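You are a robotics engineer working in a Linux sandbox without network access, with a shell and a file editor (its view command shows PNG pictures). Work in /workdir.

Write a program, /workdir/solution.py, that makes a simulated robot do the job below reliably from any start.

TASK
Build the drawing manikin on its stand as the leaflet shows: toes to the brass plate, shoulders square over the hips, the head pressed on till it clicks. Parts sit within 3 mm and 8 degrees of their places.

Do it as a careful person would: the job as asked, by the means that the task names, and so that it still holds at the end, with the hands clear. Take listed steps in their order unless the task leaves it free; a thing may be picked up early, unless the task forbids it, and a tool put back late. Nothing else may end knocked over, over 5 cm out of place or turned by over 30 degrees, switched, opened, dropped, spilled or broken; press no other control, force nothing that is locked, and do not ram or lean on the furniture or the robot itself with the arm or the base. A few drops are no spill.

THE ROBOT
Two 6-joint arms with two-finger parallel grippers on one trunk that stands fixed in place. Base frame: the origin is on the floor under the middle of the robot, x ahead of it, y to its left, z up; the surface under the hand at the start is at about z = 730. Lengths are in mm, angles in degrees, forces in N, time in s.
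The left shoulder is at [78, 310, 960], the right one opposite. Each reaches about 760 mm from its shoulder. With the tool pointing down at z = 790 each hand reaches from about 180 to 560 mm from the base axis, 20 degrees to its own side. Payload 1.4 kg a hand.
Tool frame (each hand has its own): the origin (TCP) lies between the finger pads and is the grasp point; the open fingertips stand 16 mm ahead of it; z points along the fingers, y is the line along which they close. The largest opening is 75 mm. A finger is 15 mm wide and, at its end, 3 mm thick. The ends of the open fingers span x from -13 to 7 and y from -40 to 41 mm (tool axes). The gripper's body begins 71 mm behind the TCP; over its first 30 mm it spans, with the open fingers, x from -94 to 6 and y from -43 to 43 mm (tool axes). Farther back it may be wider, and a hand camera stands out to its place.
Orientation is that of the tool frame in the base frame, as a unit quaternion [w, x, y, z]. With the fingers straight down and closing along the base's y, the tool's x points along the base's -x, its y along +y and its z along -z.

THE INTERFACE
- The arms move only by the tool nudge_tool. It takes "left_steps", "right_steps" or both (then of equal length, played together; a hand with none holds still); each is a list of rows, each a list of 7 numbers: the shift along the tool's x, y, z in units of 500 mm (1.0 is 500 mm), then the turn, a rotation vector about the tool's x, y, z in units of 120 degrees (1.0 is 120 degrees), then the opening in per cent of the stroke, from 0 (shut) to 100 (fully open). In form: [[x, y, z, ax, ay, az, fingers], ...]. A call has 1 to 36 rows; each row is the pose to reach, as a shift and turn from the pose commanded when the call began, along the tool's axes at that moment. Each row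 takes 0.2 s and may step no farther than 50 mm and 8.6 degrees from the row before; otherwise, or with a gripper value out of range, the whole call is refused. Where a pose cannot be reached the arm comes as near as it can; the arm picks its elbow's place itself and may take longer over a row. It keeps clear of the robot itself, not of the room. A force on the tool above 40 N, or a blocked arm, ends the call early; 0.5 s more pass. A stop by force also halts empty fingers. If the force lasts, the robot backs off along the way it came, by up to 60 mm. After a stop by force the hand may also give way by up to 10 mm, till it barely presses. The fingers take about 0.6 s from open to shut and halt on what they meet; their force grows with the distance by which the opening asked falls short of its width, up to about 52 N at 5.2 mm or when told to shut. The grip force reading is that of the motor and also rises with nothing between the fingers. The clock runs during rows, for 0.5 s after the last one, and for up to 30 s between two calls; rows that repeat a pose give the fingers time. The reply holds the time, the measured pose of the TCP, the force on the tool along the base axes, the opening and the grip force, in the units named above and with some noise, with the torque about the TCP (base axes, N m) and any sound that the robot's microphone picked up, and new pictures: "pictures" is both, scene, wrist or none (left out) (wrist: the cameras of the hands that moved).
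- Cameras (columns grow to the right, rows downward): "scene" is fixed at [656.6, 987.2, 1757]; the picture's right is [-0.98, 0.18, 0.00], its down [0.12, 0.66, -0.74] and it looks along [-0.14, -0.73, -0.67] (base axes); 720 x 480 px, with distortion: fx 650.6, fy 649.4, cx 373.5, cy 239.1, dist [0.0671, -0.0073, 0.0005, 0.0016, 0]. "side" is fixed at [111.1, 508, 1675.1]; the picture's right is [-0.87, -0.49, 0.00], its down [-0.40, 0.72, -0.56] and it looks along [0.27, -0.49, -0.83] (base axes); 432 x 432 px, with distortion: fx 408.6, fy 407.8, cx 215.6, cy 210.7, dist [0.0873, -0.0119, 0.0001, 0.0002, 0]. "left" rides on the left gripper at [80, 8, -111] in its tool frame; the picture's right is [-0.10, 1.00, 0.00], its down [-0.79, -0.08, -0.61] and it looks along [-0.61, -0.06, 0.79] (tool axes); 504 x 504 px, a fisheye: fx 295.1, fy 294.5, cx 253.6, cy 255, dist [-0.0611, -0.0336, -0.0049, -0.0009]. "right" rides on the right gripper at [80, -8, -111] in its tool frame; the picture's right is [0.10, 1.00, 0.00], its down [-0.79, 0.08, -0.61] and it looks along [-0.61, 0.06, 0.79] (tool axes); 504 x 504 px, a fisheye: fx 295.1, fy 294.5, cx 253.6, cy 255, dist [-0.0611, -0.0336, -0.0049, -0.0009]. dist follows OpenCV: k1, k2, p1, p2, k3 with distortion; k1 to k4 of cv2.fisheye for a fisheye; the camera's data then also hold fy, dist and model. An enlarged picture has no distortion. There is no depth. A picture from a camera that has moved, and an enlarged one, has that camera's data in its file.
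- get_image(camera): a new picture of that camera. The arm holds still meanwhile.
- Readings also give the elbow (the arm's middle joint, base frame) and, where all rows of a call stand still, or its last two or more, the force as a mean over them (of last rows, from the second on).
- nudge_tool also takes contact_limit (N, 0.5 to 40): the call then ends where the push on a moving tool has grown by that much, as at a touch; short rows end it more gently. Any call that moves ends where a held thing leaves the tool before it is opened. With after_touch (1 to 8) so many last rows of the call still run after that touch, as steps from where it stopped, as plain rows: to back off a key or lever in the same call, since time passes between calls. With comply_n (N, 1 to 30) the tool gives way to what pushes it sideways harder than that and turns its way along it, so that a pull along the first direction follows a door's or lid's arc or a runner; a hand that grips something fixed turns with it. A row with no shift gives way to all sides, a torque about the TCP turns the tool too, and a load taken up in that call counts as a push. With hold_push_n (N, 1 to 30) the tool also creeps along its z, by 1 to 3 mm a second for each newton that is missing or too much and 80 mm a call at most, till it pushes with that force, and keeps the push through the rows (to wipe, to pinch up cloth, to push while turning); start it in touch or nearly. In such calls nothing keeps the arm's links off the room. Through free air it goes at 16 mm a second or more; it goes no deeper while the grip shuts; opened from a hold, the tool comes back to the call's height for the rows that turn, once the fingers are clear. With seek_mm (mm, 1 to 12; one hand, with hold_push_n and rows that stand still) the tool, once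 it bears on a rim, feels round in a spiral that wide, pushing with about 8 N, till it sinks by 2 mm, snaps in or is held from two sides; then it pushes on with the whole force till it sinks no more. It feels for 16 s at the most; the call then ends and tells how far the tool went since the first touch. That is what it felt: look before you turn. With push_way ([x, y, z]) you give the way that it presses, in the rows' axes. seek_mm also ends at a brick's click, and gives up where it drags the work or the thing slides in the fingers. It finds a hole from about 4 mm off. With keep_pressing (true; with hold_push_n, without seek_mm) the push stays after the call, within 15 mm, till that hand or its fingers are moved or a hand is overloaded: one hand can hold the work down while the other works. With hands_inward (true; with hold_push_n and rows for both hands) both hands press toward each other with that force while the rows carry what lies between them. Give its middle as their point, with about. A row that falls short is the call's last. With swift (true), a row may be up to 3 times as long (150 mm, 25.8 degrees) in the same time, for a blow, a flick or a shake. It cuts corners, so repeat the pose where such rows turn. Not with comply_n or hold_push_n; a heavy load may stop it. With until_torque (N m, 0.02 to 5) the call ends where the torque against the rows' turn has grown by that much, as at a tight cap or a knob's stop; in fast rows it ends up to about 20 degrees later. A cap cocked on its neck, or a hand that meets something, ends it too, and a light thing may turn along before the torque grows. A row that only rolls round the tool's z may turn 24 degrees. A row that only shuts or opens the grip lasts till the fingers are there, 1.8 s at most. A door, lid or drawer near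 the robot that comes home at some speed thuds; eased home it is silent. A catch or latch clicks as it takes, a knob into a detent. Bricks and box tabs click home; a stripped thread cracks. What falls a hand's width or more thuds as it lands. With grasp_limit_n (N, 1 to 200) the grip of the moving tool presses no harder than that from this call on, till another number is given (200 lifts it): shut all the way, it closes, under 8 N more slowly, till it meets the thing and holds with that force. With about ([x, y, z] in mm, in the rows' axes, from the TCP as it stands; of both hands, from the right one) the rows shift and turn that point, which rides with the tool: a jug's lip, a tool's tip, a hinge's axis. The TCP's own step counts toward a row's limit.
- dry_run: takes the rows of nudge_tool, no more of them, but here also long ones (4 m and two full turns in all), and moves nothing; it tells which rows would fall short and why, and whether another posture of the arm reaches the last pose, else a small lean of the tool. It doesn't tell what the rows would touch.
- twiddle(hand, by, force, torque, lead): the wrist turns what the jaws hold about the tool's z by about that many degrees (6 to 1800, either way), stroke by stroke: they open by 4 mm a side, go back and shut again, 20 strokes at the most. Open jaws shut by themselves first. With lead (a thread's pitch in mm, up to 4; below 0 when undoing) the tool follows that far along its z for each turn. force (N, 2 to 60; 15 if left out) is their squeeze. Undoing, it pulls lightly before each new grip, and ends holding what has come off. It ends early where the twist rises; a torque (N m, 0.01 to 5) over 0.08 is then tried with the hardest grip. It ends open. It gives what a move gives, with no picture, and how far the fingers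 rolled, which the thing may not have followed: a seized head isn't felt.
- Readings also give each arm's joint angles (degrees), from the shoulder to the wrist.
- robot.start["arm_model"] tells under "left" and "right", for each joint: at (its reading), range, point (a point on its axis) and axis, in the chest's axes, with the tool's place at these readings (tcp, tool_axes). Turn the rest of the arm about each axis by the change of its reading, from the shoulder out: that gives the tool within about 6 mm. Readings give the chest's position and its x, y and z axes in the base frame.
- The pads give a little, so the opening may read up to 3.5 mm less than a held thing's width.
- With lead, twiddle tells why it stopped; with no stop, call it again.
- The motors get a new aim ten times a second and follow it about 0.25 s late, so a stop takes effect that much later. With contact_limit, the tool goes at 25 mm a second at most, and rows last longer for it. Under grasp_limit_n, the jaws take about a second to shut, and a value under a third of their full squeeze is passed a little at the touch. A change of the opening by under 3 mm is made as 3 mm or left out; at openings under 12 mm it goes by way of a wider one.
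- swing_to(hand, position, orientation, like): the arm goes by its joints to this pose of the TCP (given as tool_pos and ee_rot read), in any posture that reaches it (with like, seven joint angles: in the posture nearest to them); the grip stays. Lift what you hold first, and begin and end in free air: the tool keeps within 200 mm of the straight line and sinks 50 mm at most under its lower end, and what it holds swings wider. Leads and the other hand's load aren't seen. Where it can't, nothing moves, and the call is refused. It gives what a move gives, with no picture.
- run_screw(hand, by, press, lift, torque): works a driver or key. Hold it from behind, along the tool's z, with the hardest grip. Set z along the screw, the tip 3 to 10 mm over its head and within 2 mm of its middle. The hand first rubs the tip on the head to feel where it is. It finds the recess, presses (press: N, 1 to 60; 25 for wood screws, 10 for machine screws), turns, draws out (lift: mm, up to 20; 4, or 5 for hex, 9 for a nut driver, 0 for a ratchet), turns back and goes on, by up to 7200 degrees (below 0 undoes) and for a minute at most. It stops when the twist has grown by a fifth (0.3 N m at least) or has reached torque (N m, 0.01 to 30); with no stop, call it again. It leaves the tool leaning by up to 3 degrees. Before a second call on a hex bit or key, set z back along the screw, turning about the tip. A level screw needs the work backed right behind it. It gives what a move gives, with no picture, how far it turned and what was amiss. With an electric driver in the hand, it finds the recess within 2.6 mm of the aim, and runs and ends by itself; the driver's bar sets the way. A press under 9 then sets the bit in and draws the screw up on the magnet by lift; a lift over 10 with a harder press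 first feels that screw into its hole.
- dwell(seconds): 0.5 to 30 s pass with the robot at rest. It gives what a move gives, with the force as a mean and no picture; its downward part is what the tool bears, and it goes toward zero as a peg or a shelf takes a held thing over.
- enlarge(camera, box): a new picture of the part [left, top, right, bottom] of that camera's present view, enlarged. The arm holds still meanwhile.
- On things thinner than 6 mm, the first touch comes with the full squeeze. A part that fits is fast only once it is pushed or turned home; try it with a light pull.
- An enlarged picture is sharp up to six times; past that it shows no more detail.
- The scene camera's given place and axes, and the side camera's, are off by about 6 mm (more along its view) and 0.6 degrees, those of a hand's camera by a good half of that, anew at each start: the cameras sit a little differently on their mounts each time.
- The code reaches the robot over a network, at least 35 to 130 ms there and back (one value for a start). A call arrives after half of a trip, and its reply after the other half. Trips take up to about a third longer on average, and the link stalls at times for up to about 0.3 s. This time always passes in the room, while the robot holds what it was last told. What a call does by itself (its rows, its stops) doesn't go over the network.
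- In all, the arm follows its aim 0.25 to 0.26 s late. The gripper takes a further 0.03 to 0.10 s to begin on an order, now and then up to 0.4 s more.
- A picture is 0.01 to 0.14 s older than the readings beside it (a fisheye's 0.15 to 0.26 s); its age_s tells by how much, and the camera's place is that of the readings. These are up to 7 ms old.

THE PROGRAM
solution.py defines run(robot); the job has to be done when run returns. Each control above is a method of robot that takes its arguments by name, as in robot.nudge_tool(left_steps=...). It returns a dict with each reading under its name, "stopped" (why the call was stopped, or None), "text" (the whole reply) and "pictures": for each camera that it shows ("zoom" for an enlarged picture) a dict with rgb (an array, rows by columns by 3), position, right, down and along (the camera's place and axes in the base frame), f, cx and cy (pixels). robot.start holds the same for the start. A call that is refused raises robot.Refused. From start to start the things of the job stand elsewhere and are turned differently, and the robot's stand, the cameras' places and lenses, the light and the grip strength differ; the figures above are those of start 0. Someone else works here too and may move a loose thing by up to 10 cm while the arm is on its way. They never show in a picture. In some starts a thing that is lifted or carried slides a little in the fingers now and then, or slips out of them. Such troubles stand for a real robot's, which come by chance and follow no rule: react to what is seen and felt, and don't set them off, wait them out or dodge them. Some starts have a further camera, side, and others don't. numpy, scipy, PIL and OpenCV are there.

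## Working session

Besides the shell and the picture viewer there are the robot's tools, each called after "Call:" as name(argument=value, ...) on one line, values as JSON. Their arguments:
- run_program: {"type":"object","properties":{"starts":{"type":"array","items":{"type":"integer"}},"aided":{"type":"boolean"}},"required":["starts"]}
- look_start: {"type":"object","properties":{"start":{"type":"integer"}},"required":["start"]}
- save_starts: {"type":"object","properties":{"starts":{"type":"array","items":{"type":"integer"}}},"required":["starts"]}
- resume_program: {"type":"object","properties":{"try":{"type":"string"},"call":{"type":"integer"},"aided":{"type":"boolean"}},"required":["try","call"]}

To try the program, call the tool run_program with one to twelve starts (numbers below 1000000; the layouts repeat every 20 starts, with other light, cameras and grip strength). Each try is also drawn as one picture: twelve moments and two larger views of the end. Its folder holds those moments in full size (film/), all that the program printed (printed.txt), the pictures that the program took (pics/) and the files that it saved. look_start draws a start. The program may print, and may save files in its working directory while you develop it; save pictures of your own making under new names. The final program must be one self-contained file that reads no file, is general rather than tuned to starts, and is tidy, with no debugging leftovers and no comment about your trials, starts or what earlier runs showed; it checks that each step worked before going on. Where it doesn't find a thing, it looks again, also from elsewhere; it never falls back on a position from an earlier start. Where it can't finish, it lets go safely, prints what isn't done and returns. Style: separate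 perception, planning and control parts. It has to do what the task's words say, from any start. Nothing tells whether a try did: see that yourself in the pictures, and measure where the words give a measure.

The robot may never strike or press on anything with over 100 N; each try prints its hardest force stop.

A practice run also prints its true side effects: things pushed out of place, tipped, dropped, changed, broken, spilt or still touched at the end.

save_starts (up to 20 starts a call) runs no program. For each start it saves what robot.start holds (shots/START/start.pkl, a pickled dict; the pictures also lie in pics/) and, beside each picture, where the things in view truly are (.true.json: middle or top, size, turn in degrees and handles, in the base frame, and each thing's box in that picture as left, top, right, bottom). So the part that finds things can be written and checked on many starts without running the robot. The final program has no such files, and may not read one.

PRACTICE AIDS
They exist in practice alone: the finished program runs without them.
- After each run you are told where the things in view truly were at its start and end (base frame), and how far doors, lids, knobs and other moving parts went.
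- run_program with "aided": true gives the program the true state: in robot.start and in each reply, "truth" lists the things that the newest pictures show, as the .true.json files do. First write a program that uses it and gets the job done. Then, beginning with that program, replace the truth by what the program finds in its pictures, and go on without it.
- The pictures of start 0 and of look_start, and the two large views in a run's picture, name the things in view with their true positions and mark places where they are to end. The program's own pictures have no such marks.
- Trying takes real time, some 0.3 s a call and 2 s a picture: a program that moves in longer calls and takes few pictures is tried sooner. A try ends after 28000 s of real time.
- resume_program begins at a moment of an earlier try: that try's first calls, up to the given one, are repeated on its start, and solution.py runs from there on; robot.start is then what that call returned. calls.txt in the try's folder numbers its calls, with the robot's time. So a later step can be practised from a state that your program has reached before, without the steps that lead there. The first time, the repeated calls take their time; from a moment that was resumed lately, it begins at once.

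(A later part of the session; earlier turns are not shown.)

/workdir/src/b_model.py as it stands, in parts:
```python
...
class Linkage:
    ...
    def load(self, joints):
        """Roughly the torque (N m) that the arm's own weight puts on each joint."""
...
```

```bash
cd /workdir && cat build.sh devlib.py devrun.py x5.py dev.py t2.py t11.py mont.py
```

```text
#!/bin/bash
# usage: build.sh experiment.py
cd /workdir; cat src/*.py devlib.py devrun.py "$@" > solution.py; python3 -m py_compile solution.py
PLACES=[(SHIN,555,136),(THIGH,555,199),(UPPER_ARM,455,136),(FOREARM,455,201),(HAND,455,266),(HIPS,555,276),(WAIST,373,171),(SHIN,555,-94),(THIGH,555,-157),(UPPER_ARM,455,-94),(FOREARM,455,-159),(HAND,455,-224),(CHEST,555,-264),(HEAD,373,-129),(STAND,520,21)]
def overlay(view,found,scale=2,gain=1.3):
    im=cv2.resize(np.clip(view.rgb[:,:,::-1]*gain,0,255).astype(np.uint8),None,fx=scale,fy=scale,interpolation=cv2.INTER_CUBIC)
    for c in found:
        if c.view is not view: continue
        uv=c.motion()[0]
        for u,cl,off in zip(uv,c.clear,c.offset):
            col=(0,0,255) if cl<.3 else (0,255,255) if abs(off)>1.5 else (0,255,0)
            cv2.circle(im,tuple(np.round(((u+.5)*scale-.5)*8).astype(int)),9,col,-1,cv2.LINE_AA,3)
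    return im
def known(W):
    W.board.rest=moved(Z,742); W.belief.fade(W.board,[0,0,2,0,0,0])
    for k,x,y in PLACES: W.add(k,frame((x,y,0)),2)
    W.back=625; W.span=(-320,330)
    return W.parts
def angles(T):
    z=T[:3,2]; return round(np.degrees(np.arctan2(z[1],z[0]))),round(np.degrees(np.arccos(-z[2])))
import pickle,time,os,traceback,builtins
np.set_printoptions(precision=2,suppress=True,linewidth=250)
DEV=dict(n=0,world=None,t=0,W=[],L=[],t0=time.time())
def log(*a):
    with open('log.txt','a') as f: builtins.print(*a,file=f)
_fit=Belief.fit; _view=Hand.view; _take=Arm.take; _winit=World.__init__
def winit(self,start): DEV['world']=self; _winit(self,start)
World.__init__=winit
def view(self,picture):
    v=_view(self,picture); v.picture=picture; v.side=self.side; return v
Hand.view=view
def take(self,reply):
    DEV['last']=reply; DEV['t']=reply.get('time_s',DEV.get('t')); s=self.hand.side
    if reply.get('stopped'): log('   STOPPED',DEV['t'],reply['stopped'])
    for l in reply.get('text','').splitlines():
        if not l.startswith(('left','right','time_s','chest','head pan','stops so')): log('   TEXT',DEV['t'],l[:250])
    r=_take(self,reply)
    DEV['W'].append((DEV['t'],s,self.hand.joints,self.hand.pull,reply[s+'_wrist_force'],reply[s+'_ft_torque'],self.hand.width))
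    return r
Arm.take=take
def fit(self,views,wanted,*a,**k):
    n=DEV['n']=DEV['n']+1; self.found=None
    os.makedirs('d',exist_ok=True)
    pics=[dict(v.picture,rgb=cv2.imencode('.png',v.picture['rgb'])[1],side=v.side) for v in views]
    before=devstate(DEV['world']); idx=[self.nodes.index(w) for w in wanted]
    m=_fit(self,views,wanted,*a,**k)
    pickle.dump((before,idx,pics,devstate(DEV['world'])),open(f'd/{n:03d}.pkl','wb'))
    cv2.imwrite(f'd/{n:03d}.jpg',np.hstack([overlay(v,self.found,1.5) for v in views]),[cv2.IMWRITE_JPEG_QUALITY,85])
    DEV['m']=m
    log(f"      fit {n} t={DEV.get('t')}",' '.join(f"{getattr(getattr(b,'kind',0),'name','f')}:{x:.2f}" for b,x in m.items() if x>.15))
    return m
Belief.fit=fit
def devstate(W):
    B=W.belief; ix=lambda n:None if n is None or n not in B.nodes else B.nodes.index(n)
    return dict(state=B.state.copy(),spread=B.spread.astype(np.float32),nodes=[(ix(n.parent),n.rest,n.span,getattr(getattr(n,'kind',0),'name',None),getattr(n,'joints',None),n.pose) for n in B.nodes],hands=[(h.width,ix(h.held),h.grey) for h in W.hands],back=W.back,span=W.span)
class Spy:
    def __init__(s,r): s.r=r; s.start=r.start; s.Refused=r.Refused
    def __getattr__(s,n):
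        f=getattr(s.r,n)
        def g(**k):
            t=time.time(); r=f(**k); e=DEV.setdefault('T',{}).setdefault(n,[0,0]); e[0]+=1; e[1]+=time.time()-t; DEV['calls']=DEV.get('calls',0)+1
            if r.get('truth'): DEV['truth']=r['truth']
            return r
        return g
def truth(part):
    t=DEV.get('truth') or []
    if isinstance(t,dict): t=t.get('things',t)
    t=[x for x in t if x['name'].endswith('manikin '+part.kind.name)]
    if not t: return ''
    x=min(t,key=lambda x:norm(x['centre']-apply(part.pose,part.shape.middle))); return (x['centre'],x['yaw'],x['tilt'])
def wrapm(cls,name,fmt):
    f=getattr(cls,name,None)
    if f is None: return
    def g(self,*a,**k):
        try: r=f(self,*a,**k)
        except Exception as e:
            log(f'  !{name}',type(e).__name__,e); raise
        log(f'  {name}',f"t={DEV['t']} c={DEV.get('calls')}",*fmt(self,r,*a,**k)); return r
    setattr(cls,name,g)
F=lambda h:DEV['last'][h.side+'_wrist_force']
wrapm(Builder,'measure_at',lambda s,r,slot,part,*a:(slot.name,r,'m',round(DEV['m'][part],2),'own',s.belief.state[part.span],truth(part)))
wrapm(Builder,'take_hold',lambda s,r,h,part,w:(h.side,'width',h.width,w,DEV['last'][h.side+'_finger_force']))
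wrapm(Builder,'pick',lambda s,r,h,part,st:(angles(st.grasp),'inhand',s.belief.state[part.span],'m',round(DEV['m'][part],2),truth(part)))
wrapm(Builder,'bring',lambda s,r,h,slot:(angles(r.grasp),round(r.cost,1),h.joints.round(0),'watch',angles(s.world.other(h).tool.pose)))
wrapm(Builder,'fill',lambda s,r,slot:('=====',slot.name,'real',round(time.time()-DEV['t0']),'cpu',round(time.process_time()),{k:(v[0],round(v[1])) for k,v in DEV['T'].items()},pickle.dump((DEV['W'],DEV['L']),open('W.pkl','wb'))))
wrapm(Arm,'creep',lambda s,r,*a,**k:(round(r,2),))
wrapm(Arm,'press',lambda s,r,p,f:(f,F(s.hand),r[s.hand.side+'_ft_torque'],origin(s.hand.tool.pose),s.hand.pull))
_follow=Arm.follow
def follow(self,postures,spacing=26):
    j0=self.hand.joints; lead=self.lead.copy(); r=_follow(self,postures,spacing)
    DEV['L'].append((DEV['t'],self.hand.side,j0,np.array(postures),self.hand.joints,lead,spacing,self.lost,self.hand.linkage.load(self.hand.joints)))
    return r
Arm.follow=follow
wrapm(Builder,'let_go',lambda s,r,h,slot,*a:('IDEAL',slot.name,[(x.name[:7],twist(inv(x.ideal())@(x.part or s.last).pose).round(1).tolist()) for x in s.slots if x is slot or (x.part and x.name in('hips','chest'))]))
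_pick=Builder.pick
def pick(self,h,part,*a): self.last=part; return _pick(self,h,part,*a)
Builder.pick=pick
def run(robot):
    robot=Spy(robot); b=Builder(robot); W=b.world; B=W.belief; P=known(W); b.stand.part=P[-1]
    try:
        for h in W.hands: B.fit([h.view(robot.start['pictures'][h.side])],h.fingers)
        for h,a in b.arms.items():
            a.travel(h.home); b.glance(h)
        for h,a in b.arms.items():
            for x,y,z,yaw,p in((340,170,980,0,30),(370,330,960,-35,32),(340,130,1000,25,25)):
                a.travel(h.solve(frame((x,y*h.outward,z))@attitude(yaw*h.outward,p),h.home)[0]); b.glance(h)
            a.travel(h.home)
            log(h.side,B.state[h.wrist.span],B.state[h.camera.span])
        for slot in b.slots: b.fill(slot)
        for h in W.hands: b.glance(h)
    except Exception: print(traceback.format_exc()[-500:]); log(traceback.format_exc())
    pickle.dump((DEV['W'],DEV['L']),open('W.pkl','wb'))
import glob,pickle,os,sys,json,time,copy
for f in sorted(glob.glob('/workdir/src/*.py')): exec(compile(open(f).read(),f,'exec'))
from mont import mont
np.set_printoptions(precision=2,suppress=True,linewidth=200)
exec(open('/workdir/devlib.py').read())
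KINDS={k.name:k for k in (STAND,SHIN,THIGH,HIPS,WAIST,CHEST,HEAD,UPPER_ARM,FOREARM,HAND)}
_starts={}
def load(f,after=True):
    before,idx,pics,aft=pickle.load(open(f,'rb')); S=aft if after else before
    sf=os.path.dirname(f)+'/../start.pkl'
    if not os.path.exists(sf): sf=f"shots/{int(f.split('_start')[1].split('/')[0])%20}/start.pkl"
    if sf not in _starts: _starts[sf]=pickle.load(open(sf,'rb'))
    W=World(_starts[sf]); B=W.belief
    for n in S['nodes'][len(B.nodes):]:
        p=Part(KINDS[n[3]],None,n[1]); B.nodes.append(p); W.parts.append(p)
    for node,n in zip(B.nodes,S['nodes']):
        node.parent=None if n[0] is None else B.nodes[n[0]]; node.rest=n[1]; node.span=n[2]
        if n[4] is not None: node.joints=n[4]
    B.state=S['state'].copy(); B.spread=S['spread'].astype(float); B.refresh()
    for h,(w,held,g) in zip(W.hands,S['hands']): h.width=w; h.held=None if held is None else B.nodes[held]; h.grey=g
    W.back=S['back']; W.span=S.get('span',(-320,330))
    V=[]
    for p in pics:
        p=dict(p,rgb=cv2.imdecode(p['rgb'],1)); v=W.hands[p['side']=='right'].view(p); v.side=p['side']; V.append(v)
    return W,V,[B.nodes[i] for i in idx]
exec(open('dev.py').read())
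st=pickle.load(open('shots/1/start.pkl','rb'))
W=World(st); P=known(W); B=W.belief
for h in W.hands: h.wrist.joints=h.home
B.refresh(); stand,slots=leaflet(); stand.part=P[-1]
for slot in slots:
    goal=slot.ideal(); part=min([p for p in P if p.kind is slot.kind and p.parent is W.board],key=lambda p:norm(origin(p.pose)-origin(goal)))
    t=time.time()
    try:
        h,pick,place=plan_transfer(W,part,slot,W.hands)
        print(part.kind.name,h.side,'pick',angles(pick.grasp),origin(pick.grasp).round(0),pick.opening,pick.way.round(0),round(pick.cost,1),pick.joints.round(0),'\n     place',angles(place.grasp),place.opening,place.way.round(0),round(place.cost,1),place.joints.round(0),round(time.time()-t,1))
        t=time.time(); o=W.other(h); spot=origin(goal@moved(Z,slot.pin)); cam=origin(goal@place.grasp@h.camera.rest)
        q=plan_watch(W,o,spot,spot-cam,(place.joints,30,np.zeros((0,3))),[part]+[b.part for b,_ in slot.seats]); T=o.tool_at(q)
        print('     watch',angles(T),round(norm(origin(T@o.camera.rest)-spot)),q.round(0),round(time.time()-t,1))
    except Trouble as e: print(part.kind.name,e)
    c=slot.carrier(); B.hang(part,c,inv(c.pose)@goal,part.unsure(LET_GO)); slot.part=part
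exec(open('dev.py').read())
from plot import *
rows=[]
for d in sorted(glob.glob('runs/015_start*')):
    st=pickle.load(open(f'shots/{d[-1]}/start.pkl','rb')); H={h.side:h for h in World(st).hands}
    W,L=pickle.load(open(d+'/W.pkl','rb'))
    for a,b in zip(W,W[1:]):
        t,s,j,p,f,tq,w=b
        if a[1]==s and 6<t-a[0]<7.2 and np.abs(p).max()<1.5 and np.abs(j-a[2]).max()<1.5 and not(d[-1]=='2' and t>2615):
            J=H[s].linkage.jacobian(j); J[:3]/=RAD*1000
            rows.append((j,p,a[3],(j-a[2])/(t-a[0]),-np.r_[f,tq],inv(J.T),J))
q,p,p0,v,F,G,J=map(np.array,zip(*rows)); print(len(q))
A=(G[:,:3]*p[:,None]).reshape(-1,6); a=np.linalg.lstsq(A,F[:,:3].ravel(),rcond=None)[0]; print('force gains',a)
A=(G[:,3:]*p[:,None]).reshape(-1,6); a2=np.linalg.lstsq(A,F[:,3:].ravel(),rcond=None)[0]; print('torque gains',a2,F[:,3:].std(0))
a=np.array([.65,.65,.65,.07,.07,.07]); res=F[:,:3]-(G[:,:3]*p[:,None])@a
e=np.linalg.solve(G[:,:3,:3],res[...,None])[...,0]/a[:3]   # pull errors of J1..J3
P=[]
for lo,hi in((30,66),(66,85),(85,140)):
    m=(q[:,2]>lo)&(q[:,2]<=hi); steady=m&(np.abs(p-p0).max(1)<.3)
    print(lo,hi,m.sum(),'pull err mean',e[m].mean(0),'sd',e[m].std(0),'corr',np.corrcoef(e[m].T)[1,2],'slips',(np.abs(v[m][:,1:4])*6.6>.28).mean(0))
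    ok=m&(np.abs(v[:,1:4]).max(1)*6.6<.28)
    for j in (0,1,2,3):
        A=np.c_[p[ok,j],p[ok,j]-p0[ok,j],e[ok,min(j,2)],np.ones(ok.sum())]; c=np.linalg.lstsq(A,v[ok,j],rcond=None)[0]; print('   J',j+1,(c*1000).round(1),'res',((v[ok,j]-A@c).std()*6.6).round(3))
    P.append(panel([(p[m,2],v[m,2]*6.6)],f'J3 {lo}-{hi} step vs believed',xl=(-1.5,1.5),yl=(-.5,.7),w=440,h=300))
    P.append(panel([(p[m,2]+e[m,2],v[m,2]*6.6)],'vs measured',xl=(-1.5,1.5),yl=(-.5,.7),w=440,h=300))
    P.append(panel([(e[m,2],e[m,1])],'e2 vs e3',xl=(-1.5,1.5),yl=(-1.5,1.5),w=440,h=300))
grid(P,3)
import sys,cv2,numpy as np
def mont(ims,out,n=3,h=504,names=None):
    L=[]
    for i,im in enumerate(ims):
        nm=names[i] if names else None
        if isinstance(im,str): nm=im.split('/')[-1]; im=cv2.imread(im)
        s=h/max(im.shape[:2]); im=cv2.resize(im,None,fx=s,fy=s,interpolation=cv2.INTER_AREA if s<1 else cv2.INTER_CUBIC)
        c=np.zeros((h,h,3),np.uint8); c[:im.shape[0],:im.shape[1]]=im[:h,:h]
        if nm: cv2.putText(c,nm,(3,14),0,0.5,(0,255,255),1)
        L.append(c)
    while len(L)%n: L.append(np.zeros_like(L[0]))
    cv2.imwrite(out,np.vstack([np.hstack(L[i:i+n]) for i in range(0,len(L),n)]))
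if __name__=='__main__':
    mont(sys.argv[3:],'/workdir/v/m.png',int(sys.argv[1]),int(sys.argv[2]))
```

View /workdir/start0/pics/000_scene.png

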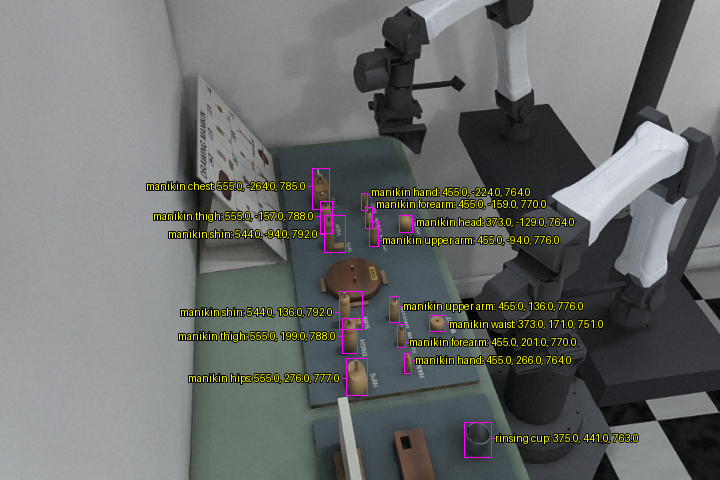

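```bash
cd /workdir && cat sba.py; ls runs; ls runs/015_start2 runs/015_start2/d | head -30; tail -60 runs/015_start2/log.txt | cut -c1-260
```

```text
# shape refinement: python3 sba.py kind[,kind] runs...
exec(open('dev.py').read())
def R(p,n): return np.reshape(p,(-1,n))
def sh(p): return [frame((0,s*p[0],p[1]),(-s*30,0,0)) for s in(1,-1)]
M={
'hips':(lambda p:[loft([(0,p[0],p[1]),(p[2],p[3],p[4]),(p[5],p[6],p[7]),(p[8],p[9],p[10]),(36,p[11],p[12])],square=[p[13],p[13],p[14],p[14],p[14]],around=40),pin(moved(Z,36),34)],
   [16.5,28.5,5.85,18.3,31.3,16,18.7,31,31,15.8,27.3,13.5,23.5,2.5,2.4]),
'waist':(lambda p:[loft([(0,p[0]),(p[1],p[2]),(9,p[3]),(18-p[1],p[2]),(18,p[0])])],[13.2,4.7,15.4,16]),
'thigh':(lambda p:[loft([(0,p[0]),(p[1],p[2]),(p[3],p[4]),(62,p[5])]),ball(p[6],p[7],62,78),pin(moved(Z,78))],[9.22,26.8,12.05,51.9,13.5,11.54,69.26,11.64]),
'shin':(lambda p:[loft([(0,p[0]),(p[1],p[2]),(p[3],p[4]),(p[5],p[6]),(p[7],p[8]),(70,p[9])]),ball(p[10],p[11],70,86),
   loft([(6.2,3,6),(7,p[12]-.75,p[13]-.75),(8.7,p[12],p[13]),(p[14]-2.5,p[12],p[13]),(p[14]-.8,p[12]-.75,p[13]-.75),(p[14],p[12]-2.5,p[13]-2.5)],square=5,at=frame((0,0,p[12]),(0,-90,0))),pin(moved(Z,86))],
   [8.92,15.6,8.95,22.3,7.08,40.5,8.86,57.9,11.05,9.67,78.13,9.98,5.5,8.5,32]),
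'chest':(lambda p:[loft([(0,p[0],p[1]),(p[2],p[3],p[4]),(p[5],p[6],p[7]),(p[8],p[9],p[10]),(p[11],p[12],p[13])],square=p[14],around=40),loft([(p[11],p[15]),(72,p[15])]),
   *(ball(0,p[18],-p[18],p[19],at=s) for s in sh(p[16:18])),*(pin(s@moved(Z,p[19])) for s in sh(p[16:18])),pin(moved(Z,72))],
   [14.22,22.8,23.76,18.99,29.42,44.78,20.16,31.68,58.7,18.17,28.08,64.24,8.14,15.9,2.6,7.16,39,52.3,10.89,7.67]),
'head':(lambda p:[loft([(0,p[0]),*R(p[1:11],2),(44,p[11])])],[7.07,3.3,9.83,15.78,14.41,29.27,16.09,37.87,12.74,41.24,8.61,3.18]),
'upper arm':(lambda p:[loft([(0,p[0]),(p[1],p[2]),(42.3,p[3])]),ball(p[4],p[5],42.3,55),pin(moved(Z,55))],[8.44,16.6,9.78,8.15,49.1,7.96]),
'forearm':(lambda p:[loft([(0,p[0]),(p[1],p[2]),(42,p[3])]),pin(moved(Z,42))],[7.66,14,8.28,5.94]),
'hand':(lambda p:[loft([(0,p[0]),(p[1],p[2]),(p[3],p[4])]),loft([(13.85,p[5],p[6]),*R(p[7:13],3),(44,p[13],p[14])])],[6.09,4.8,7,15.85,6.7,2.75,6.31,22.2,5.12,10.42,34.16,5,10.1,3.17,5.61]),
'stand':(lambda p:[loft([(6,p[0]),(p[1],p[0]),(22,p[2])],WALNUT,around=64),block([(z,p[3],p[4],-p[5],p[5]) for z in(22,22.6)],BRASS),pin(frame((0,18,22))),pin(frame((0,-18,22)))],[60,17.7,54.7,-49,-37,20]),
}
names=sys.argv[1].replace('_',' ').split(','); files=[f for r in sys.argv[2:] for f in sorted(glob.glob(r+'/d/*.pkl'))]
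def pts(n,p): return np.concatenate([r.reshape(-1,3) for r,_ in M[n][0](p)])
Pm={n:np.array(M[n][1],float) for n in names}
if os.path.exists('sba.json'): Pm.update({k:np.array(v) for k,v in json.load(open('sba.json')).items() if k in names})
use=[]
for f in files:
    W,V,_=load(f)
    bodies=[n for n in W.belief.nodes if n.shape is not None]
    if V[0].lens.fisheye is None:
        c=[c for v in V for c in contours(v,bodies,[p for p in W.parts if p.kind.name in names]) if len(c.uv)>80]
        if c: use.append(f)
rng=np.random.default_rng(0); use=list(rng.permutation(use)[:int(os.environ.get('N',60))]); print(len(use),'dumps')
for it in range(4):
    S={n:Shape(*M[n][0](Pm[n])) for n in names}
    D={n:np.stack([(pts(n,Pm[n]+d*.01)-pts(n,Pm[n]))/.01 for d in np.eye(len(Pm[n]))],-1) for n in names}
    H={n:0 for n in names}; G={n:0 for n in names}; E={n:[] for n in names}
    for f in use:
        W,V,_=load(f); B=W.belief; T=[p for p in W.parts if p.kind.name in names]
        for p in T:
            p.shape=S[p.kind.name]; B.blur(p,p.unsure(np.array([.5,.5,.5,1,1,1]) if p.parent is not W.board else np.array([.5,.5,.1,.1,.1,1])))
        m=B.fit(V,W.parts,3)
        for p in T:
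            n=p.kind.name; C=[c for c in B.found if c.body is p and len(c.uv)>40]
            if not C or m[p]<.5: continue
            rows=[];off=[];w=[]
            for i,c in enumerate(C):
                r=c.motion()[1]; a,b=(S[n].points[S[n].edges[:,k]] for k in(0,1))
                t=np.clip(((c.point[:,None]-a)*(b-a)).sum(-1)/np.maximum(((b-a)**2).sum(-1),1e-9),0,1)
                e=norm(a+t[...,None]*(b-a)-c.point[:,None]).argmin(1); t=t[np.arange(len(e)),e][:,None,None]
                dp=D[n][S[n].edges[e,0]]*(1-t)+D[n][S[n].edges[e,1]]*t
                k=np.median(norm(r[:,:3])); nu=np.zeros((len(e),4*len(C))); nu[:,4*i:4*i+4]=np.c_[c.normal*k*.1,(c.material!=STEEL)*.25,(c.material==STEEL)*.6]
                rows.append(np.c_[np.einsum('ni,nij->nj',r[:,:3],dp),r*([1,1,1,2,2,2] if p.parent is not W.board else [1,1,.3,.2,.2,2]),nu]); off.append(c.offset)
                s=np.hypot(.35,.1*k); w.append(c.clear/(1+(c.offset/(2.5*s))**2)/s**2*min(1,2/k)); E[n]+=list(np.abs(c.offset/k)[c.clear>.5])
            A=np.vstack(rows); o=np.concatenate(off); w=np.concatenate(w); k=len(Pm[n])
            h=A.T@(A*w[:,None]); g=A.T@(w*o); L=h[:k,k:]@inv(h[k:,k:]+np.eye(len(g)-k))
            H[n]=H[n]+h[:k,:k]-L@h[k:,:k]; G[n]=G[n]+g[:k]-L@g[k:]
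    for n in names:
        if not len(E[n]): continue
        Pm[n]=Pm[n]+1.2*np.linalg.solve(H[n]+np.eye(len(Pm[n]))*3,G[n]); print(n,len(E[n]),'med %.3f p90 %.3f'%(np.median(E[n]),np.quantile(E[n],.9)),Pm[n].round(2).tolist() if it==3 else '')
old=json.load(open('sba.json')) if os.path.exists('sba.json') else {}
json.dump({**old,**{k:v.tolist() for k,v in Pm.items()}},open('sba.json','w'))
002_start1
003_start1
004_start1
004_start2
005_start1
006_start1
006_start2
007_start1
008_start1
008_start2
009_start1
010_start1
011_start1
012_start1
013_start1
013_start2
014_start1
014_start2
014_start3
015_start1
015_start2
015_start3
015_start4
015_start5
015_start6
016_start2
017_start2
018_start2
runs/015_start2:
W.pkl
calls.txt
d
film
film.png
log.txt
pics
printed.txt
solution.py

runs/015_start2/d:
001.jpg
001.pkl
002.jpg
002.pkl
003.jpg
003.pkl
004.jpg
004.pkl
005.jpg
005.pkl
006.jpg
006.pkl
007.jpg
007.pkl
008.jpg
008.pkl
009.jpg
009.pkl
   TEXT 2821.4 stops so far: 5
  take_hold t=2821.4 c=752 left width 18.0 19 38.1
   TEXT 2823.8 stops so far: 5
      fit 105 t=2823.8 shin:0.97 upper arm:0.59 stand:0.96
  pick t=2823.8 c=754 (-15, 50) inhand [ 0.62  0.17  0.06 -0.36 -0.71  0.  ] m 0.59 ([447.0, 140.0, 801.0], -91.0, 2)
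   TEXT 2828.4 stops so far: 5
      fit 106 t=2828.4 shin:0.69 thigh:0.75 hips:1.00 shin:0.25 thigh:1.00 chest:1.00 head:0.96 stand:0.95 f:0.92 f:0.93
   TEXT 2834.4 stops so far: 5
  bring t=2834.4 c=757 (-46, 52) 1.3 [ 12.  11. 101.  -1.  47.   7.] watch (44, 50)
   TEXT 2835.2 stops so far: 5
      fit 107 t=2835.2 upper arm:0.59 hips:0.60 waist:0.95 chest:0.92 head:1.00
  measure_at t=2835.2 c=760 right upper arm [-1.04  9.01 17.68  1.7   2.53  0.29] m 0.59 own [-1.17  1.58 -0.58  0.48  0.32  0.  ] ([521.0, 96.0, 1081.0], -124.0, 28)
   TEXT 2837.8 stops so far: 5
   TEXT 2838.6 stops so far: 5
      fit 108 t=2838.6 upper arm:0.87 hips:0.97 waist:0.95 chest:0.90 head:0.98
  measure_at t=2838.6 c=764 right upper arm [-0.92  9.18 14.37  2.3  -1.42 -0.25] m 0.87 own [-0.57  1.2  -0.    0.61  0.17  0.  ] ([524.0, 89.0, 1079.0], -125.0, 28)
   TEXT 2840.8 stops so far: 5
   TEXT 2841.6 stops so far: 5
      fit 109 t=2841.6 upper arm:0.86 hips:0.96 waist:1.00 chest:0.92 head:0.98
  measure_at t=2841.6 c=768 right upper arm [-1.06  9.04 14.12 -0.75 -2.27  0.46] m 0.86 own [-0.53  0.98 -0.06  0.42  0.14  0.  ] ([530.0, 85.0, 1081.0], -126.0, 29)
   TEXT 2844.2 stops so far: 5
   TEXT 2845.1 stops so far: 5
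      fit 110 t=2845.1 upper arm:0.84 hips:0.93 waist:1.00 chest:0.89 head:0.83
  measure_at t=2845.1 c=772 right upper arm [-1.19  9.06 14.44  0.47 -1.48  1.47] m 0.84 own [-0.57  0.94  0.05  0.25  0.13  0.  ] ([535.0, 81.0, 1082.0], -126.0, 28)
   TEXT 2847.2 stops so far: 5
   TEXT 2848.1 stops so far: 5
      fit 111 t=2848.1 upper arm:0.89 hips:1.00 waist:0.80 chest:0.92 head:1.00
  measure_at t=2848.1 c=776 right upper arm [-1.12  8.93 14.25 -1.07 -1.05  2.32] m 0.89 own [-0.43  0.73 -0.06  0.09 -0.01  0.  ] ([539.0, 76.0, 1084.0], -128.0, 28)
   TEXT 2850.4 stops so far: 5
   TEXT 2851.3 stops so far: 5
      fit 112 t=2851.3 upper arm:0.85 hips:1.00 waist:1.00 chest:0.91 head:0.99
  measure_at t=2851.3 c=780 right upper arm [-1.04  8.78 14.5  -0.34 -1.61  2.59] m 0.85 own [-0.21  0.38 -0.03 -0.17 -0.1   0.  ] ([542.0, 70.0, 1085.0], -131.0, 26)
   TEXT 2853.6 stops so far: 5
   TEXT 2854.5 stops so far: 5
      fit 113 t=2854.5 upper arm:0.89 hips:1.00 waist:1.00 chest:0.90 head:0.97
  measure_at t=2854.5 c=784 right upper arm [-1.03  8.72 14.54  0.14 -2.2   3.68] m 0.89 own [-0.06  0.24 -0.07 -0.13 -0.22  0.  ] ([545.0, 65.0, 1087.0], -134.0, 25)
   TEXT 2857.0 stops so far: 5
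   TEXT 2858.0 stops so far: 5
      fit 114 t=2858.0 upper arm:0.90 hips:0.95 waist:1.00 chest:0.88 head:0.97
  measure_at t=2858.0 c=788 right upper arm [-1.37  8.35 14.46 -0.6  -1.48  4.81] m 0.9 own [-0.29  0.04 -0.07 -0.4   0.07  0.  ] ([547.0, 60.0, 1088.0], -138.0, 24)
   TEXT 2860.7 stops so far: 5
   TEXT 2861.7 stops so far: 5
      fit 115 t=2861.7 upper arm:0.87 hips:0.96 waist:1.00 chest:0.86 head:0.95
  measure_at t=2861.7 c=792 right upper arm [-1.23  8.49 14.53 -0.19 -0.99  4.21] m 0.87 own [-0.31  0.16 -0.11 -0.11  0.06  0.  ] ([548.0, 54.0, 1089.0], -143.0, 23)
   TEXT 2864.4 stops so far: 5
  !fill Trouble the right upper arm does not go onto its pin
Traceback (most recent call last):
  File "solution.py", line 1475, in run
    for slot in b.slots: b.fill(slot)
                         ~~~~~~^^^^^^
  File "solution.py", line 1441, in g
    try: r=f(self,*a,**k)
           ~^^^^^^^^^^^^^
  File "solution.py", line 1361, in fill
    self.engage(hand, slot)
    ~~~~~~~~~~~^^^^^^^^^^^^
  File "solution.py", line 1327, in engage
    raise Trouble(f"the {slot.name} does not go onto its pin")
<run_path>.Trouble: the right upper arm does not go onto its pin
```

```bash
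cd /workdir && export OMP_NUM_THREADS=1 && time N=70 python3 sba.py chest,head,upper_arm,forearm,hand runs/015* 2>&1 | tail -22
```

```text
58 dumps
chest 9078 med 0.169 p90 0.667 
head 2559 med 0.113 p90 0.336 
upper arm 2006 med 0.111 p90 0.519 
chest 9110 med 0.142 p90 0.524 
head 2509 med 0.072 p90 0.271 
upper arm 2010 med 0.105 p90 0.542 
chest 9134 med 0.136 p90 0.480 
head 2511 med 0.071 p90 0.259 
upper arm 2026 med 0.106 p90 0.538 
chest 9053 med 0.131 p90 0.495 [14.96, 23.68, 26.49, 19.34, 30.05, 47.73, 20.44, 31.93, 58.91, 18.04, 27.87, 63.84, 11.14, 16.82, 2.62, 7.32, 39.04, 51.91, 11.02, 7.98]
head 2512 med 0.071 p90 0.261 [6.91, 3.98, 10.41, 16.16, 14.46, 29.55, 16.0, 36.69, 13.61, 41.38, 9.24, 2.92]
upper arm 2081 med 0.108 p90 0.574 [8.55, 16.84, 9.69, 8.06, 49.01, 7.89]
real	1m7.877s
user	1m5.182s
sys	0m1.389s
```

```bash
cd /workdir && python3 mont.py 1 1400 runs/015_start2/d/107.jpg && python3 - <<'E'
import cv2,numpy as np
a=cv2.imread('/workdir/runs/015_start2/d/107.jpg'); b=cv2.imread('/workdir/runs/015_start2/d/104.jpg'); c=cv2.imread('/workdir/runs/015_start2/d/105.jpg')
print(a.shape,b.shape,c.shape)
im=np.vstack([a,np.hstack([b,c])]); cv2.imwrite('/workdir/v/a.jpg',cv2.resize(im,None,fx=.7,fy=.7,interpolation=cv2.INTER_AREA))
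E
```

```text
(756, 1512, 3) (756, 756, 3) (756, 756, 3)
```

View /workdir/v/a.jpg

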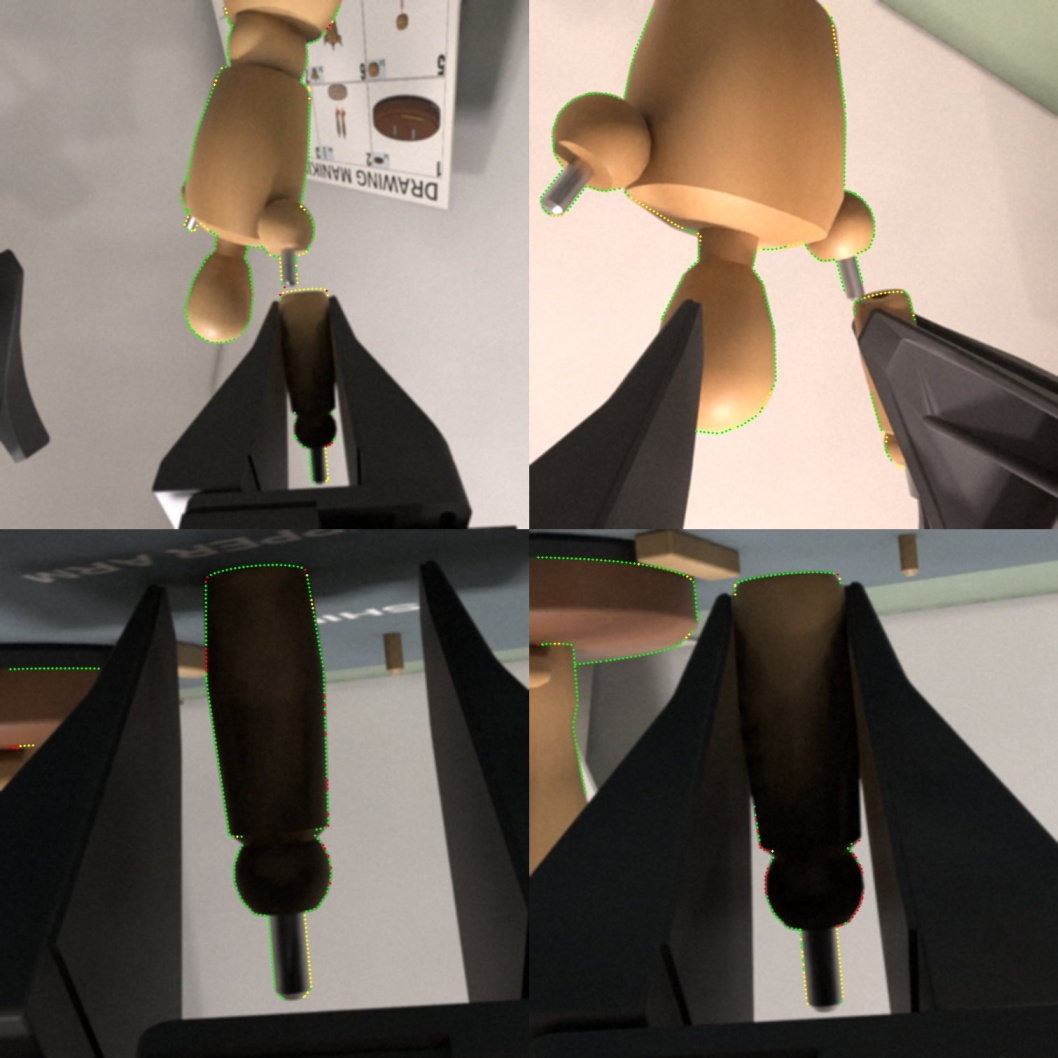

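```bash
cd /workdir && export OMP_NUM_THREADS=1 && python3 t11.py; cat x6.py x7.py; for s in 1 2 3 4 5 6; do echo == $s; grep -A8 '  bring' runs/015_start$s/log.txt | grep -m20 -A4 bring | grep measure_at | sed -E 's/.*c=[0-9]+ ([a-z ]+)\[.* own (\[[^]]*\]).*/\1 \2/' | awk '!seen[$1 $2]++' ; done
```

```text
1112
force gains [ 0.29  0.56 -0.1  -0.38 -0.8  -1.68]
torque gains [-0.07 -0.02 -0.02 -0.01 -0.07  0.06] [0.03 0.04 0.03]
30 66 139 pull err mean [ 0.09 -0.15  0.35] sd [0.4  0.46 0.58] corr -0.0873373998852384 slips [0.   0.12 0.1 ]
   J 1 [11.1  8.2 -1.3  0.4] res 0.042
   J 2 [ 9.6 -5.2  1.6 -0.5] res 0.035
   J 3 [15.2 -8.3 10.1  3.7] res 0.074
   J 4 [  3.2  -1.4 -12.1   3.3] res 0.063
66 85 492 pull err mean [ 0.02 -0.09  0.16] sd [0.39 0.37 0.4 ] corr 0.1787368208623544 slips [0. 0. 0.]
   J 1 [32.  -8.9  4.   0.5] res 0.058
   J 2 [ 8.5 -1.9  1.7  0.2] res 0.03
   J 3 [ 24.8 -16.1  16.5   1.1] res 0.046
   J 4 [-1.   2.4 -7.   0.2] res 0.042
85 140 469 pull err mean [ 0.   -0.12  0.12] sd [0.35 0.31 0.31] corr 0.2549169726394539 slips [0. 0. 0.]
   J 1 [28.4 -4.6  5.2 -0.1] res 0.058
   J 2 [9.  2.2 2.3 0.1] res 0.032
   J 3 [ 24.4 -10.9  14.4   1.9] res 0.04
   J 4 [ -7.3 -20.  -10.5  -0.6] res 0.049
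def run(robot):
    robot=Spy(robot); b=Builder(robot); W=b.world; B=W.belief; P=known(W); b.stand.part=P[-1]
    def swing(a,cmd):
        h=a.hand; T=h.linkage.pose(cmd); like=np.zeros(7); like[Linkage.MOVING]=cmd
        r=robot.swing_to(hand=h.side,position=origin(T).tolist(),orientation=np.roll(Rotation.from_matrix(T[:3,:3]).as_quat(),1).tolist(),like=like.tolist())
        h.command=cmd; a.take(r)
    def show(tag,a,j0):
        h=a.hand; r=a.reply; tau=-(h.linkage.jacobian(h.joints).T@np.r_[np.array(r[h.side+'_wrist_force'])/RAD/1000,r[h.side+'_ft_torque']])
        log(tag,r['time_s'],'dq',(h.joints-j0)[1:4],'pull',h.pull[1:4],'tau',tau[1:4])
    try:
        h=W.hands[0]; a=b.arms[h]; a.travel(h.home)
        for j3 in (75,62,55,47):
            q=np.array([5,27.,j3,100-j3,92,2]); a.follow([q]); a.steady(); log('=====',j3,origin(h.tool.pose)); j0=h.joints
            for i in range(5): a.send([h.command]*2); show('still',a,j0)
            for i in range(2): a.take(robot.dwell(seconds=2)); show('dwell',a,j0)
            for mode in ('nudge','swing','nudge+dwell'):
                for p in (-.55,.55):
                    j0=h.joints
                    for i in range(4):
                        cmd=h.command_for(h.joints,np.array([.2,0,p,0,0,0]))
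                        if mode=='nudge': a.send([cmd]*30)
                        else:
                            swing(a,cmd) if mode=='swing' else a.send([cmd])
                            a.take(robot.dwell(seconds=6))
                        show(f'{mode}{p}',a,j0)
    except Exception: print(traceback.format_exc()[-500:]); log(traceback.format_exc())
def run(robot):
    robot=Spy(robot); b=Builder(robot); W=b.world; B=W.belief; P=known(W); b.stand.part=P[-1]
    def swing(a,cmd):
        h=a.hand; T=h.linkage.pose(cmd); like=np.zeros(7); like[Linkage.MOVING]=cmd
        r=robot.swing_to(hand=h.side,position=origin(T).tolist(),orientation=np.roll(Rotation.from_matrix(T[:3,:3]).as_quat(),1).tolist(),like=like.tolist())
        h.command=cmd; a.take(r)
    def show(tag,a,j0):
        h=a.hand; r=a.reply; tau=-(h.linkage.jacobian(h.joints).T@np.r_[np.array(r[h.side+'_wrist_force'])/RAD/1000,r[h.side+'_ft_torque']])
        log(tag,r['time_s'],'dq',(h.joints-j0)[1:4],'pull',h.pull[1:4],'tau',tau[1:4])
    try:
        h=W.hands[0]; a=b.arms[h]; a.travel(h.home); D=[]
        q=np.array([5,30,56,43,92,2.]); a.follow([q]); a.steady(); j0=h.joints
        r_=np.r_[np.linspace(0,1,17),np.linspace(1,-1,33)[1:],np.linspace(-1,0,17)[1:]]
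        for k,d in enumerate(([0,.8,0,0,0,0],[0,0,0,0,0,.6],[0,0,0,.8,0,0],[0,-.5,1,-.5,0,0],[.25,0,0,0,0,0],[0,0,.4,0,0,0])):
            for x in r_:
                cmd=j0+x*np.array(d); a.send([cmd]*4)
                r=a.reply; D.append((k,x,cmd,h.read(r),np.r_[r['left_wrist_force'],r['left_ft_torque']]))
        pickle.dump(D,open('D.pkl','wb'))
    except Exception: print(traceback.format_exc()[-500:]); log(traceback.format_exc())
== 1
right shin  [ 0.56 -0.29 -0.2  -0.27 -0.56 -0.07]
left shin  [-0.25  0.22 -0.67 -0.04  0.36  0.36]
right thigh  [-0.4   0.07 -0.33  0.18  0.47  0.  ]
left thigh  [-0.07 -0.38 -0.27 -0.45  0.14  0.  ]
hips  [ 0.36 -0.13 -0.21 -0.03  0.15  0.2 ]
== 2
right shin  [ 1.15 -0.61 -0.26 -0.41 -1.03 -0.2 ]
left shin  [-0.06  0.11 -0.41 -0.58  0.33 -0.04]
right thigh  [-0.37  0.19 -0.12  0.5   0.44  0.  ]
left thigh  [ 0.09 -0.56  0.05 -0.91 -0.14  0.  ]
hips  [ 0.31 -0.1  -0.19  0.24  0.07  2.56]
waist  [ 0.25 -0.59 -0.28  0.14  0.49  0.  ]
chest  [-0.4   0.26 -0.12 -0.2   0.26  0.08]
chest  [-0.39  0.05 -0.25 -0.32  0.27  0.08]
head  [-0.14 -0.04 -0.04 -0.56 -0.97  0.  ]
head  [-0.25  0.17  0.04 -0.38 -1.06  0.  ]
right upper arm  [-1.17  1.58 -0.58  0.48  0.32  0.  ]
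== 3
right shin  [ 0.49 -0.27 -0.18 -0.05 -0.1  -0.32]
left shin  [-0.04 -0.01 -0.04 -0.31  0.09  0.27]
right thigh  [-0.06 -0.21 -0.3   0.2   0.53  0.  ]
left thigh  [ 0.09 -0.54 -0.   -0.52 -0.05  0.  ]
hips  [ 0.54 -0.1  -0.16  0.03  0.1   0.19]
waist  [-0.29 -0.55 -0.01 -0.84 -0.07  0.  ]
waist  [-0.24 -0.63  0.01 -0.79 -0.16  0.  ]
chest  [ 0.52 -1.85  0.08  0.22 -0.83 -6.83]
== 4
right shin  [ 0.64 -0.3  -0.17 -0.18 -0.63 -0.44]
left shin  [-0.35 -0.05 -0.22 -1.22  0.61  0.92]
right thigh  [-0.61  0.28 -0.08  0.76  0.98  0.  ]
left thigh  [-0.09 -0.44 -0.07 -1.27  0.34  0.  ]
hips  [-0.19 -0.18 -0.14  0.05  0.09  1.21]
hips  [ 0.   -0.16 -0.09 -0.04 -0.09  0.57]
== 5
right shin  [ 0.88 -0.4  -0.19 -0.1  -0.4   0.09]
left shin  [ 0.01 -0.   -0.21 -0.58  0.15 -0.58]
right thigh  [-0.02 -0.06  4.1   0.18 -0.    0.  ]
left thigh  [-0.   -0.83 -0.14 -0.81  0.05  0.  ]
hips  [ 0.5  -0.09 -0.17  0.11 -0.11  1.1 ]
waist  [ 0.03 -0.29 -0.21 -0.1   0.25  0.  ]
chest  [-0.18 -1.2   0.22  0.54  1.18 -4.99]
chest  [-0.33 -1.38  0.15  0.34  2.2  -6.  ]
== 6
right shin  [ 0.64 -0.35 -0.31  0.   -0.18  0.31]
left shin  [-0.02  0.29 -0.27 -0.47  0.24  1.15]
right thigh  [ 1.45 -1.34  1.76 -1.05 -1.47  0.  ]
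left thigh  [ 0.01 -0.47 -0.06 -0.96  0.12  0.  ]
hips  [ 0.16 -0.11 -0.06  0.05 -0.34  0.46]
```

```bash
cd /workdir && grep -n -E 'press|heard|STOPPED|head \[' runs/015_start2/log.txt | cut -c1-250 | tail -32; python3 - <<'E'
import pickle,numpy as np
np.set_printoptions(precision=2,suppress=True,linewidth=200)
W,L=pickle.load(open('/workdir/runs/015_start2/W.pkl','rb'))
for w in W:
    if 2585<w[0]<2645: print(*w)
E
```

```text
204:  measure_at t=2297.8 c=633 head [ 1.86 -4.95 36.41 -0.2  -0.41 -0.49] m 0.98 own [-0.14 -0.04 -0.04 -0.56 -0.97  0.  ] ([522.0, 16.0, 1112.0], -135.0, 0)
206:  measure_at t=2301.4 c=637 head [-0.73  0.93 12.9   0.55  0.7   0.14] m 0.96 own [-0.25  0.17  0.04 -0.38 -1.06  0.  ] ([519.0, 22.0, 1089.0], -135.0, 1)
209:  measure_at t=2457.4 c=665 head [ 0.31  0.37 13.31  0.28 -0.11  0.67] m 0.97 own [-0.11  0.26  0.06 -0.22 -1.19  0.  ] ([520.0, 21.0, 1089.0], -135.0, 0)
212:  measure_at t=2610.1 c=695 head [ 0.08 -0.12 11.42 -0.48 -1.12  0.54] m 0.97 own [-0.07  0.16  0.12 -0.46 -1.29  0.  ] ([520.0, 21.0, 1087.0], -135.0, 1)
214:  measure_at t=2612.4 c=698 head [ 4.72 -2.78  9.28 -2.22 -4.09 -0.73] m 0.95 own [ 2.71 -1.72 -0.26 -0.52 -1.17  0.  ] ([526.0, 17.0, 1086.0], -136.0, 3)
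216:  measure_at t=2615.0 c=701 head [ 0.14 -0.26  9.85 -1.82 -4.27 -0.14] m 0.97 own [ 0.28 -0.04  0.17 -0.46 -1.49  0.  ] ([525.0, 17.0, 1086.0], -136.0, 3)
217:  press t=2617.2 c=702 [-0.14  0.07 -4.  ] [2.4, -0.5, 6.0] [-0.02, -0.03, -0.01] [ 516.48   19.69 1087.79] [-0.08  1.5   1.09  4.1  -0.17  0.08]
218:  press t=2618.9 c=703 [-0.29  0.13 -7.99] [3.1, -1.4, 9.5] [-0.03, 0.02, -0.03] [ 513.03   21.55 1083.04] [-0.08  2.94  2.12  7.1  -0.05  0.06]
219:   TEXT 2620.5 heard: snap
220:  press t=2620.5 c=704 [ -0.43   0.2  -11.99] [1.3, -0.2, 12.4] [-0.02, 0.03, -0.02] [ 507.91   20.99 1076.45] [-0.14  4.41  2.84 11.1  -0.2   0.05]
221:  press t=2622.2 c=705 [ -0.57   0.26 -15.99] [2.4, -1.8, 16.7] [-0.05, -0.06, 0.0] [ 508.12   22.78 1074.27] [ 0.12  5.81  4.3  15.32 -0.17  0.13]
222:   STOPPED 2624.3 stopped in row 5 (left hand): the arm was blocked; the commanded pose is now the measured one
225:  press t=2624.3 c=706 [ -0.72   0.33 -19.98] [1.1, -0.5, 3.3] [0.07, 0.1, 0.01] [ 509.92   22.25 1077.5 ] [0. 0. 0. 0. 0. 0.]
226:   STOPPED 2627.0 stopped in row 8 (left hand): the arm was blocked; the commanded pose is now the measured one
229:  press t=2627.0 c=707 [ -0.86   0.39 -23.98] [0.3, 0.3, 3.3] [0.08, 0.1, 0.06] [ 508.42   22.83 1076.06] [0. 0. 0. 0. 0. 0.]
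230:   STOPPED 2630.0 stopped in row 11 (left hand): the arm was blocked; the commanded pose is now the measured one
233:  press t=2630.0 c=708 [ -1.     0.46 -27.98] [-0.2, 0.7, 1.3] [0.07, 0.04, 0.01] [ 502.7    26.39 1067.27] [0. 0. 0. 0. 0. 0.]
234:   STOPPED 2632.7 stopped in row 11 (left hand): the arm was blocked (hand on something outside); the commanded pose is now the measured one
237:  press t=2632.7 c=709 [ -1.15   0.52 -31.98] [1.6, -0.7, 2.8] [0.07, 0.05, 0.03] [ 497.7    28.89 1058.41] [0. 0. 0. 0. 0. 0.]
238:   STOPPED 2635.3 stopped in row 10 (left hand): the arm was blocked (hand on something outside); the commanded pose is now the measured one
241:  press t=2635.3 c=710 [ -1.29   0.59 -35.97] [-0.9, -0.1, 2.8] [0.04, 0.07, 0.02] [ 497.98   28.78 1059.37] [0. 0. 0. 0. 0. 0.]
243:  press t=2636.9 c=711 [0. 0. 0.] [0.4, -0.1, 3.1] [0.06, 0.04, 0.04] [ 498.57   28.35 1060.27] [-0.02  0.04  0.    0.22  0.01  0.  ]
247:  measure_at t=2639.4 c=715 head [ 0.22 -0.12  0.2   0.69 -0.2   0.  ] m 0.74 own [ 0.22 -0.12  0.2   0.69 -0.2   0.  ] ([520.0, 20.0, 1076.0], -136.0, 1)
248:  let_go t=2639.4 c=715 IDEAL head [('hips', [0.2, 0.4, 0.4, 0.2, 0.2, 0.9]), ('chest', [0.4, 0.3, 0.5, 0.1, -0.1, -0.5]), ('head', [0.6, 0.1, 0.7, 0.8, -0.3, -0.5])]
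2591.3 left [32.36 25.41 59.02 43.23 92.42  2.51] [ 0.06 -1.02  0.33  0.39  0.1   0.09] [2.9, -2.2, 1.5] [-0.02, -0.03, -0.02] 28.5
2597.9 left [32.36 25.33 59.11 43.21 92.4   2.5 ] [-0.02 -0.97  0.47  0.57  0.02  0.01] [6.6, -4.4, 5.5] [0.0, 0.08, -0.03] 28.5
2601.8 left [32.44 25.2  59.53 42.71 92.43  2.52] [-0.13 -0.05  0.14  0.84 -0.01 -0.03] [5.3, -3.7, 5.6] [0.04, 0.14, 0.01] 28.5
2608.4 left [32.36 25.18 59.46 42.81 92.4   2.5 ] [-0.14 -1.08  0.48  0.38  0.04  0.  ] [2.1, -1.4, 0.9] [-0.05, -0.04, 0.02] 28.5
2609.3 left [32.34 25.14 59.53 42.76 92.41  2.54] [-0.18  0.04 -0.07  0.05 -0.01 -0.03] [-0.5, 0.3, -0.1] [0.03, 0.01, 0.01] 28.5
2610.1 left [32.34 25.14 59.52 42.76 92.41  2.53] [-0.2 -0.   0.  -0.   0.   0. ] [0.9, -0.5, 0.0] [0.03, 0.0, 0.01] 28.5
2612.4 left [32.34 25.18 60.82 39.76 92.05  1.78] [-0.1   0.23  0.14  2.33 -0.39  0.07] [0.9, -0.4, 2.3] [-0.01, -0.01, -0.03] 28.5
2615.0 left [32.34 24.99 61.13 39.77 91.81  1.88] [-0.01  0.07  0.13  2.24 -0.04  0.06] [1.7, -0.2, 0.2] [-0.01, -0.05, -0.02] 28.5
2617.2 left [32.34 24.96 61.22 39.76 91.92  1.81] [-0.08  1.5   1.09  4.1  -0.17  0.08] [2.4, -0.5, 6.0] [-0.02, -0.03, -0.01] 28.5
2618.9 left [32.34 24.98 61.46 40.84 91.82  1.78] [-0.08  2.94  2.12  7.1  -0.05  0.06] [3.1, -1.4, 9.5] [-0.03, 0.02, -0.03] 28.5
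2620.5 left [32.69 24.96 62.13 41.65 91.81  1.76] [-0.14  4.41  2.84 11.1  -0.2   0.05] [1.3, -0.2, 12.4] [-0.02, 0.03, -0.02] 28.5
2622.2 left [32.48 24.96 62.43 41.69 91.69  1.7 ] [ 0.12  5.81  4.3  15.32 -0.17  0.13] [2.4, -1.8, 16.7] [-0.05, -0.06, 0.0] 28.5
2624.3 left [32.48 24.99 62.02 41.42 91.91  1.83] [0. 0. 0. 0. 0. 0.] [1.1, -0.5, 3.3] [0.07, 0.1, 0.01] 28.5
2627.0 left [32.48 24.8  62.43 41.53 91.8   1.82] [0. 0. 0. 0. 0. 0.] [0.3, 0.3, 3.3] [0.08, 0.1, 0.06] 28.5
2630.0 left [32.48 24.98 62.8  43.4  91.79  1.83] [0. 0. 0. 0. 0. 0.] [-0.2, 0.7, 1.3] [0.07, 0.04, 0.01] 28.2
2632.7 left [32.48 25.24 63.28 44.82 91.59  1.79] [0. 0. 0. 0. 0. 0.] [1.6, -0.7, 2.8] [0.07, 0.05, 0.03] 27.0
2635.3 left [32.48 25.02 63.54 44.45 91.62  1.82] [0. 0. 0. 0. 0. 0.] [-0.9, -0.1, 2.8] [0.04, 0.07, 0.02] 27.0
2636.9 left [32.48 24.98 63.53 44.23 91.6   1.81] [-0.02  0.04  0.    0.22  0.01  0.  ] [0.4, -0.1, 3.1] [0.06, 0.04, 0.04] 27.0
2637.8 left [32.57 24.94 63.59 44.22 91.7   1.77] [-0.28  0.04 -0.06  0.01 -0.09  0.04] [-2.2, 1.1, 2.2] [0.04, 0.09, 0.03] 27.0
2639.4 left [32.51 25.34 63.62 44.13 91.61  1.82] [-0.23 -0.34 -0.09  0.09 -0.01 -0.  ] [-2.9, 1.8, -1.3] [-0.04, -0.07, 0.04] 51.9
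2642.8 left [32.38 25.44 49.76 60.15 91.47  1.65] [ 0.14 -1.1  -1.09  0.11  0.24  0.26] [0.3, -0.1, 0.8] [-0.01, 0.03, 0.04] 51.9
```

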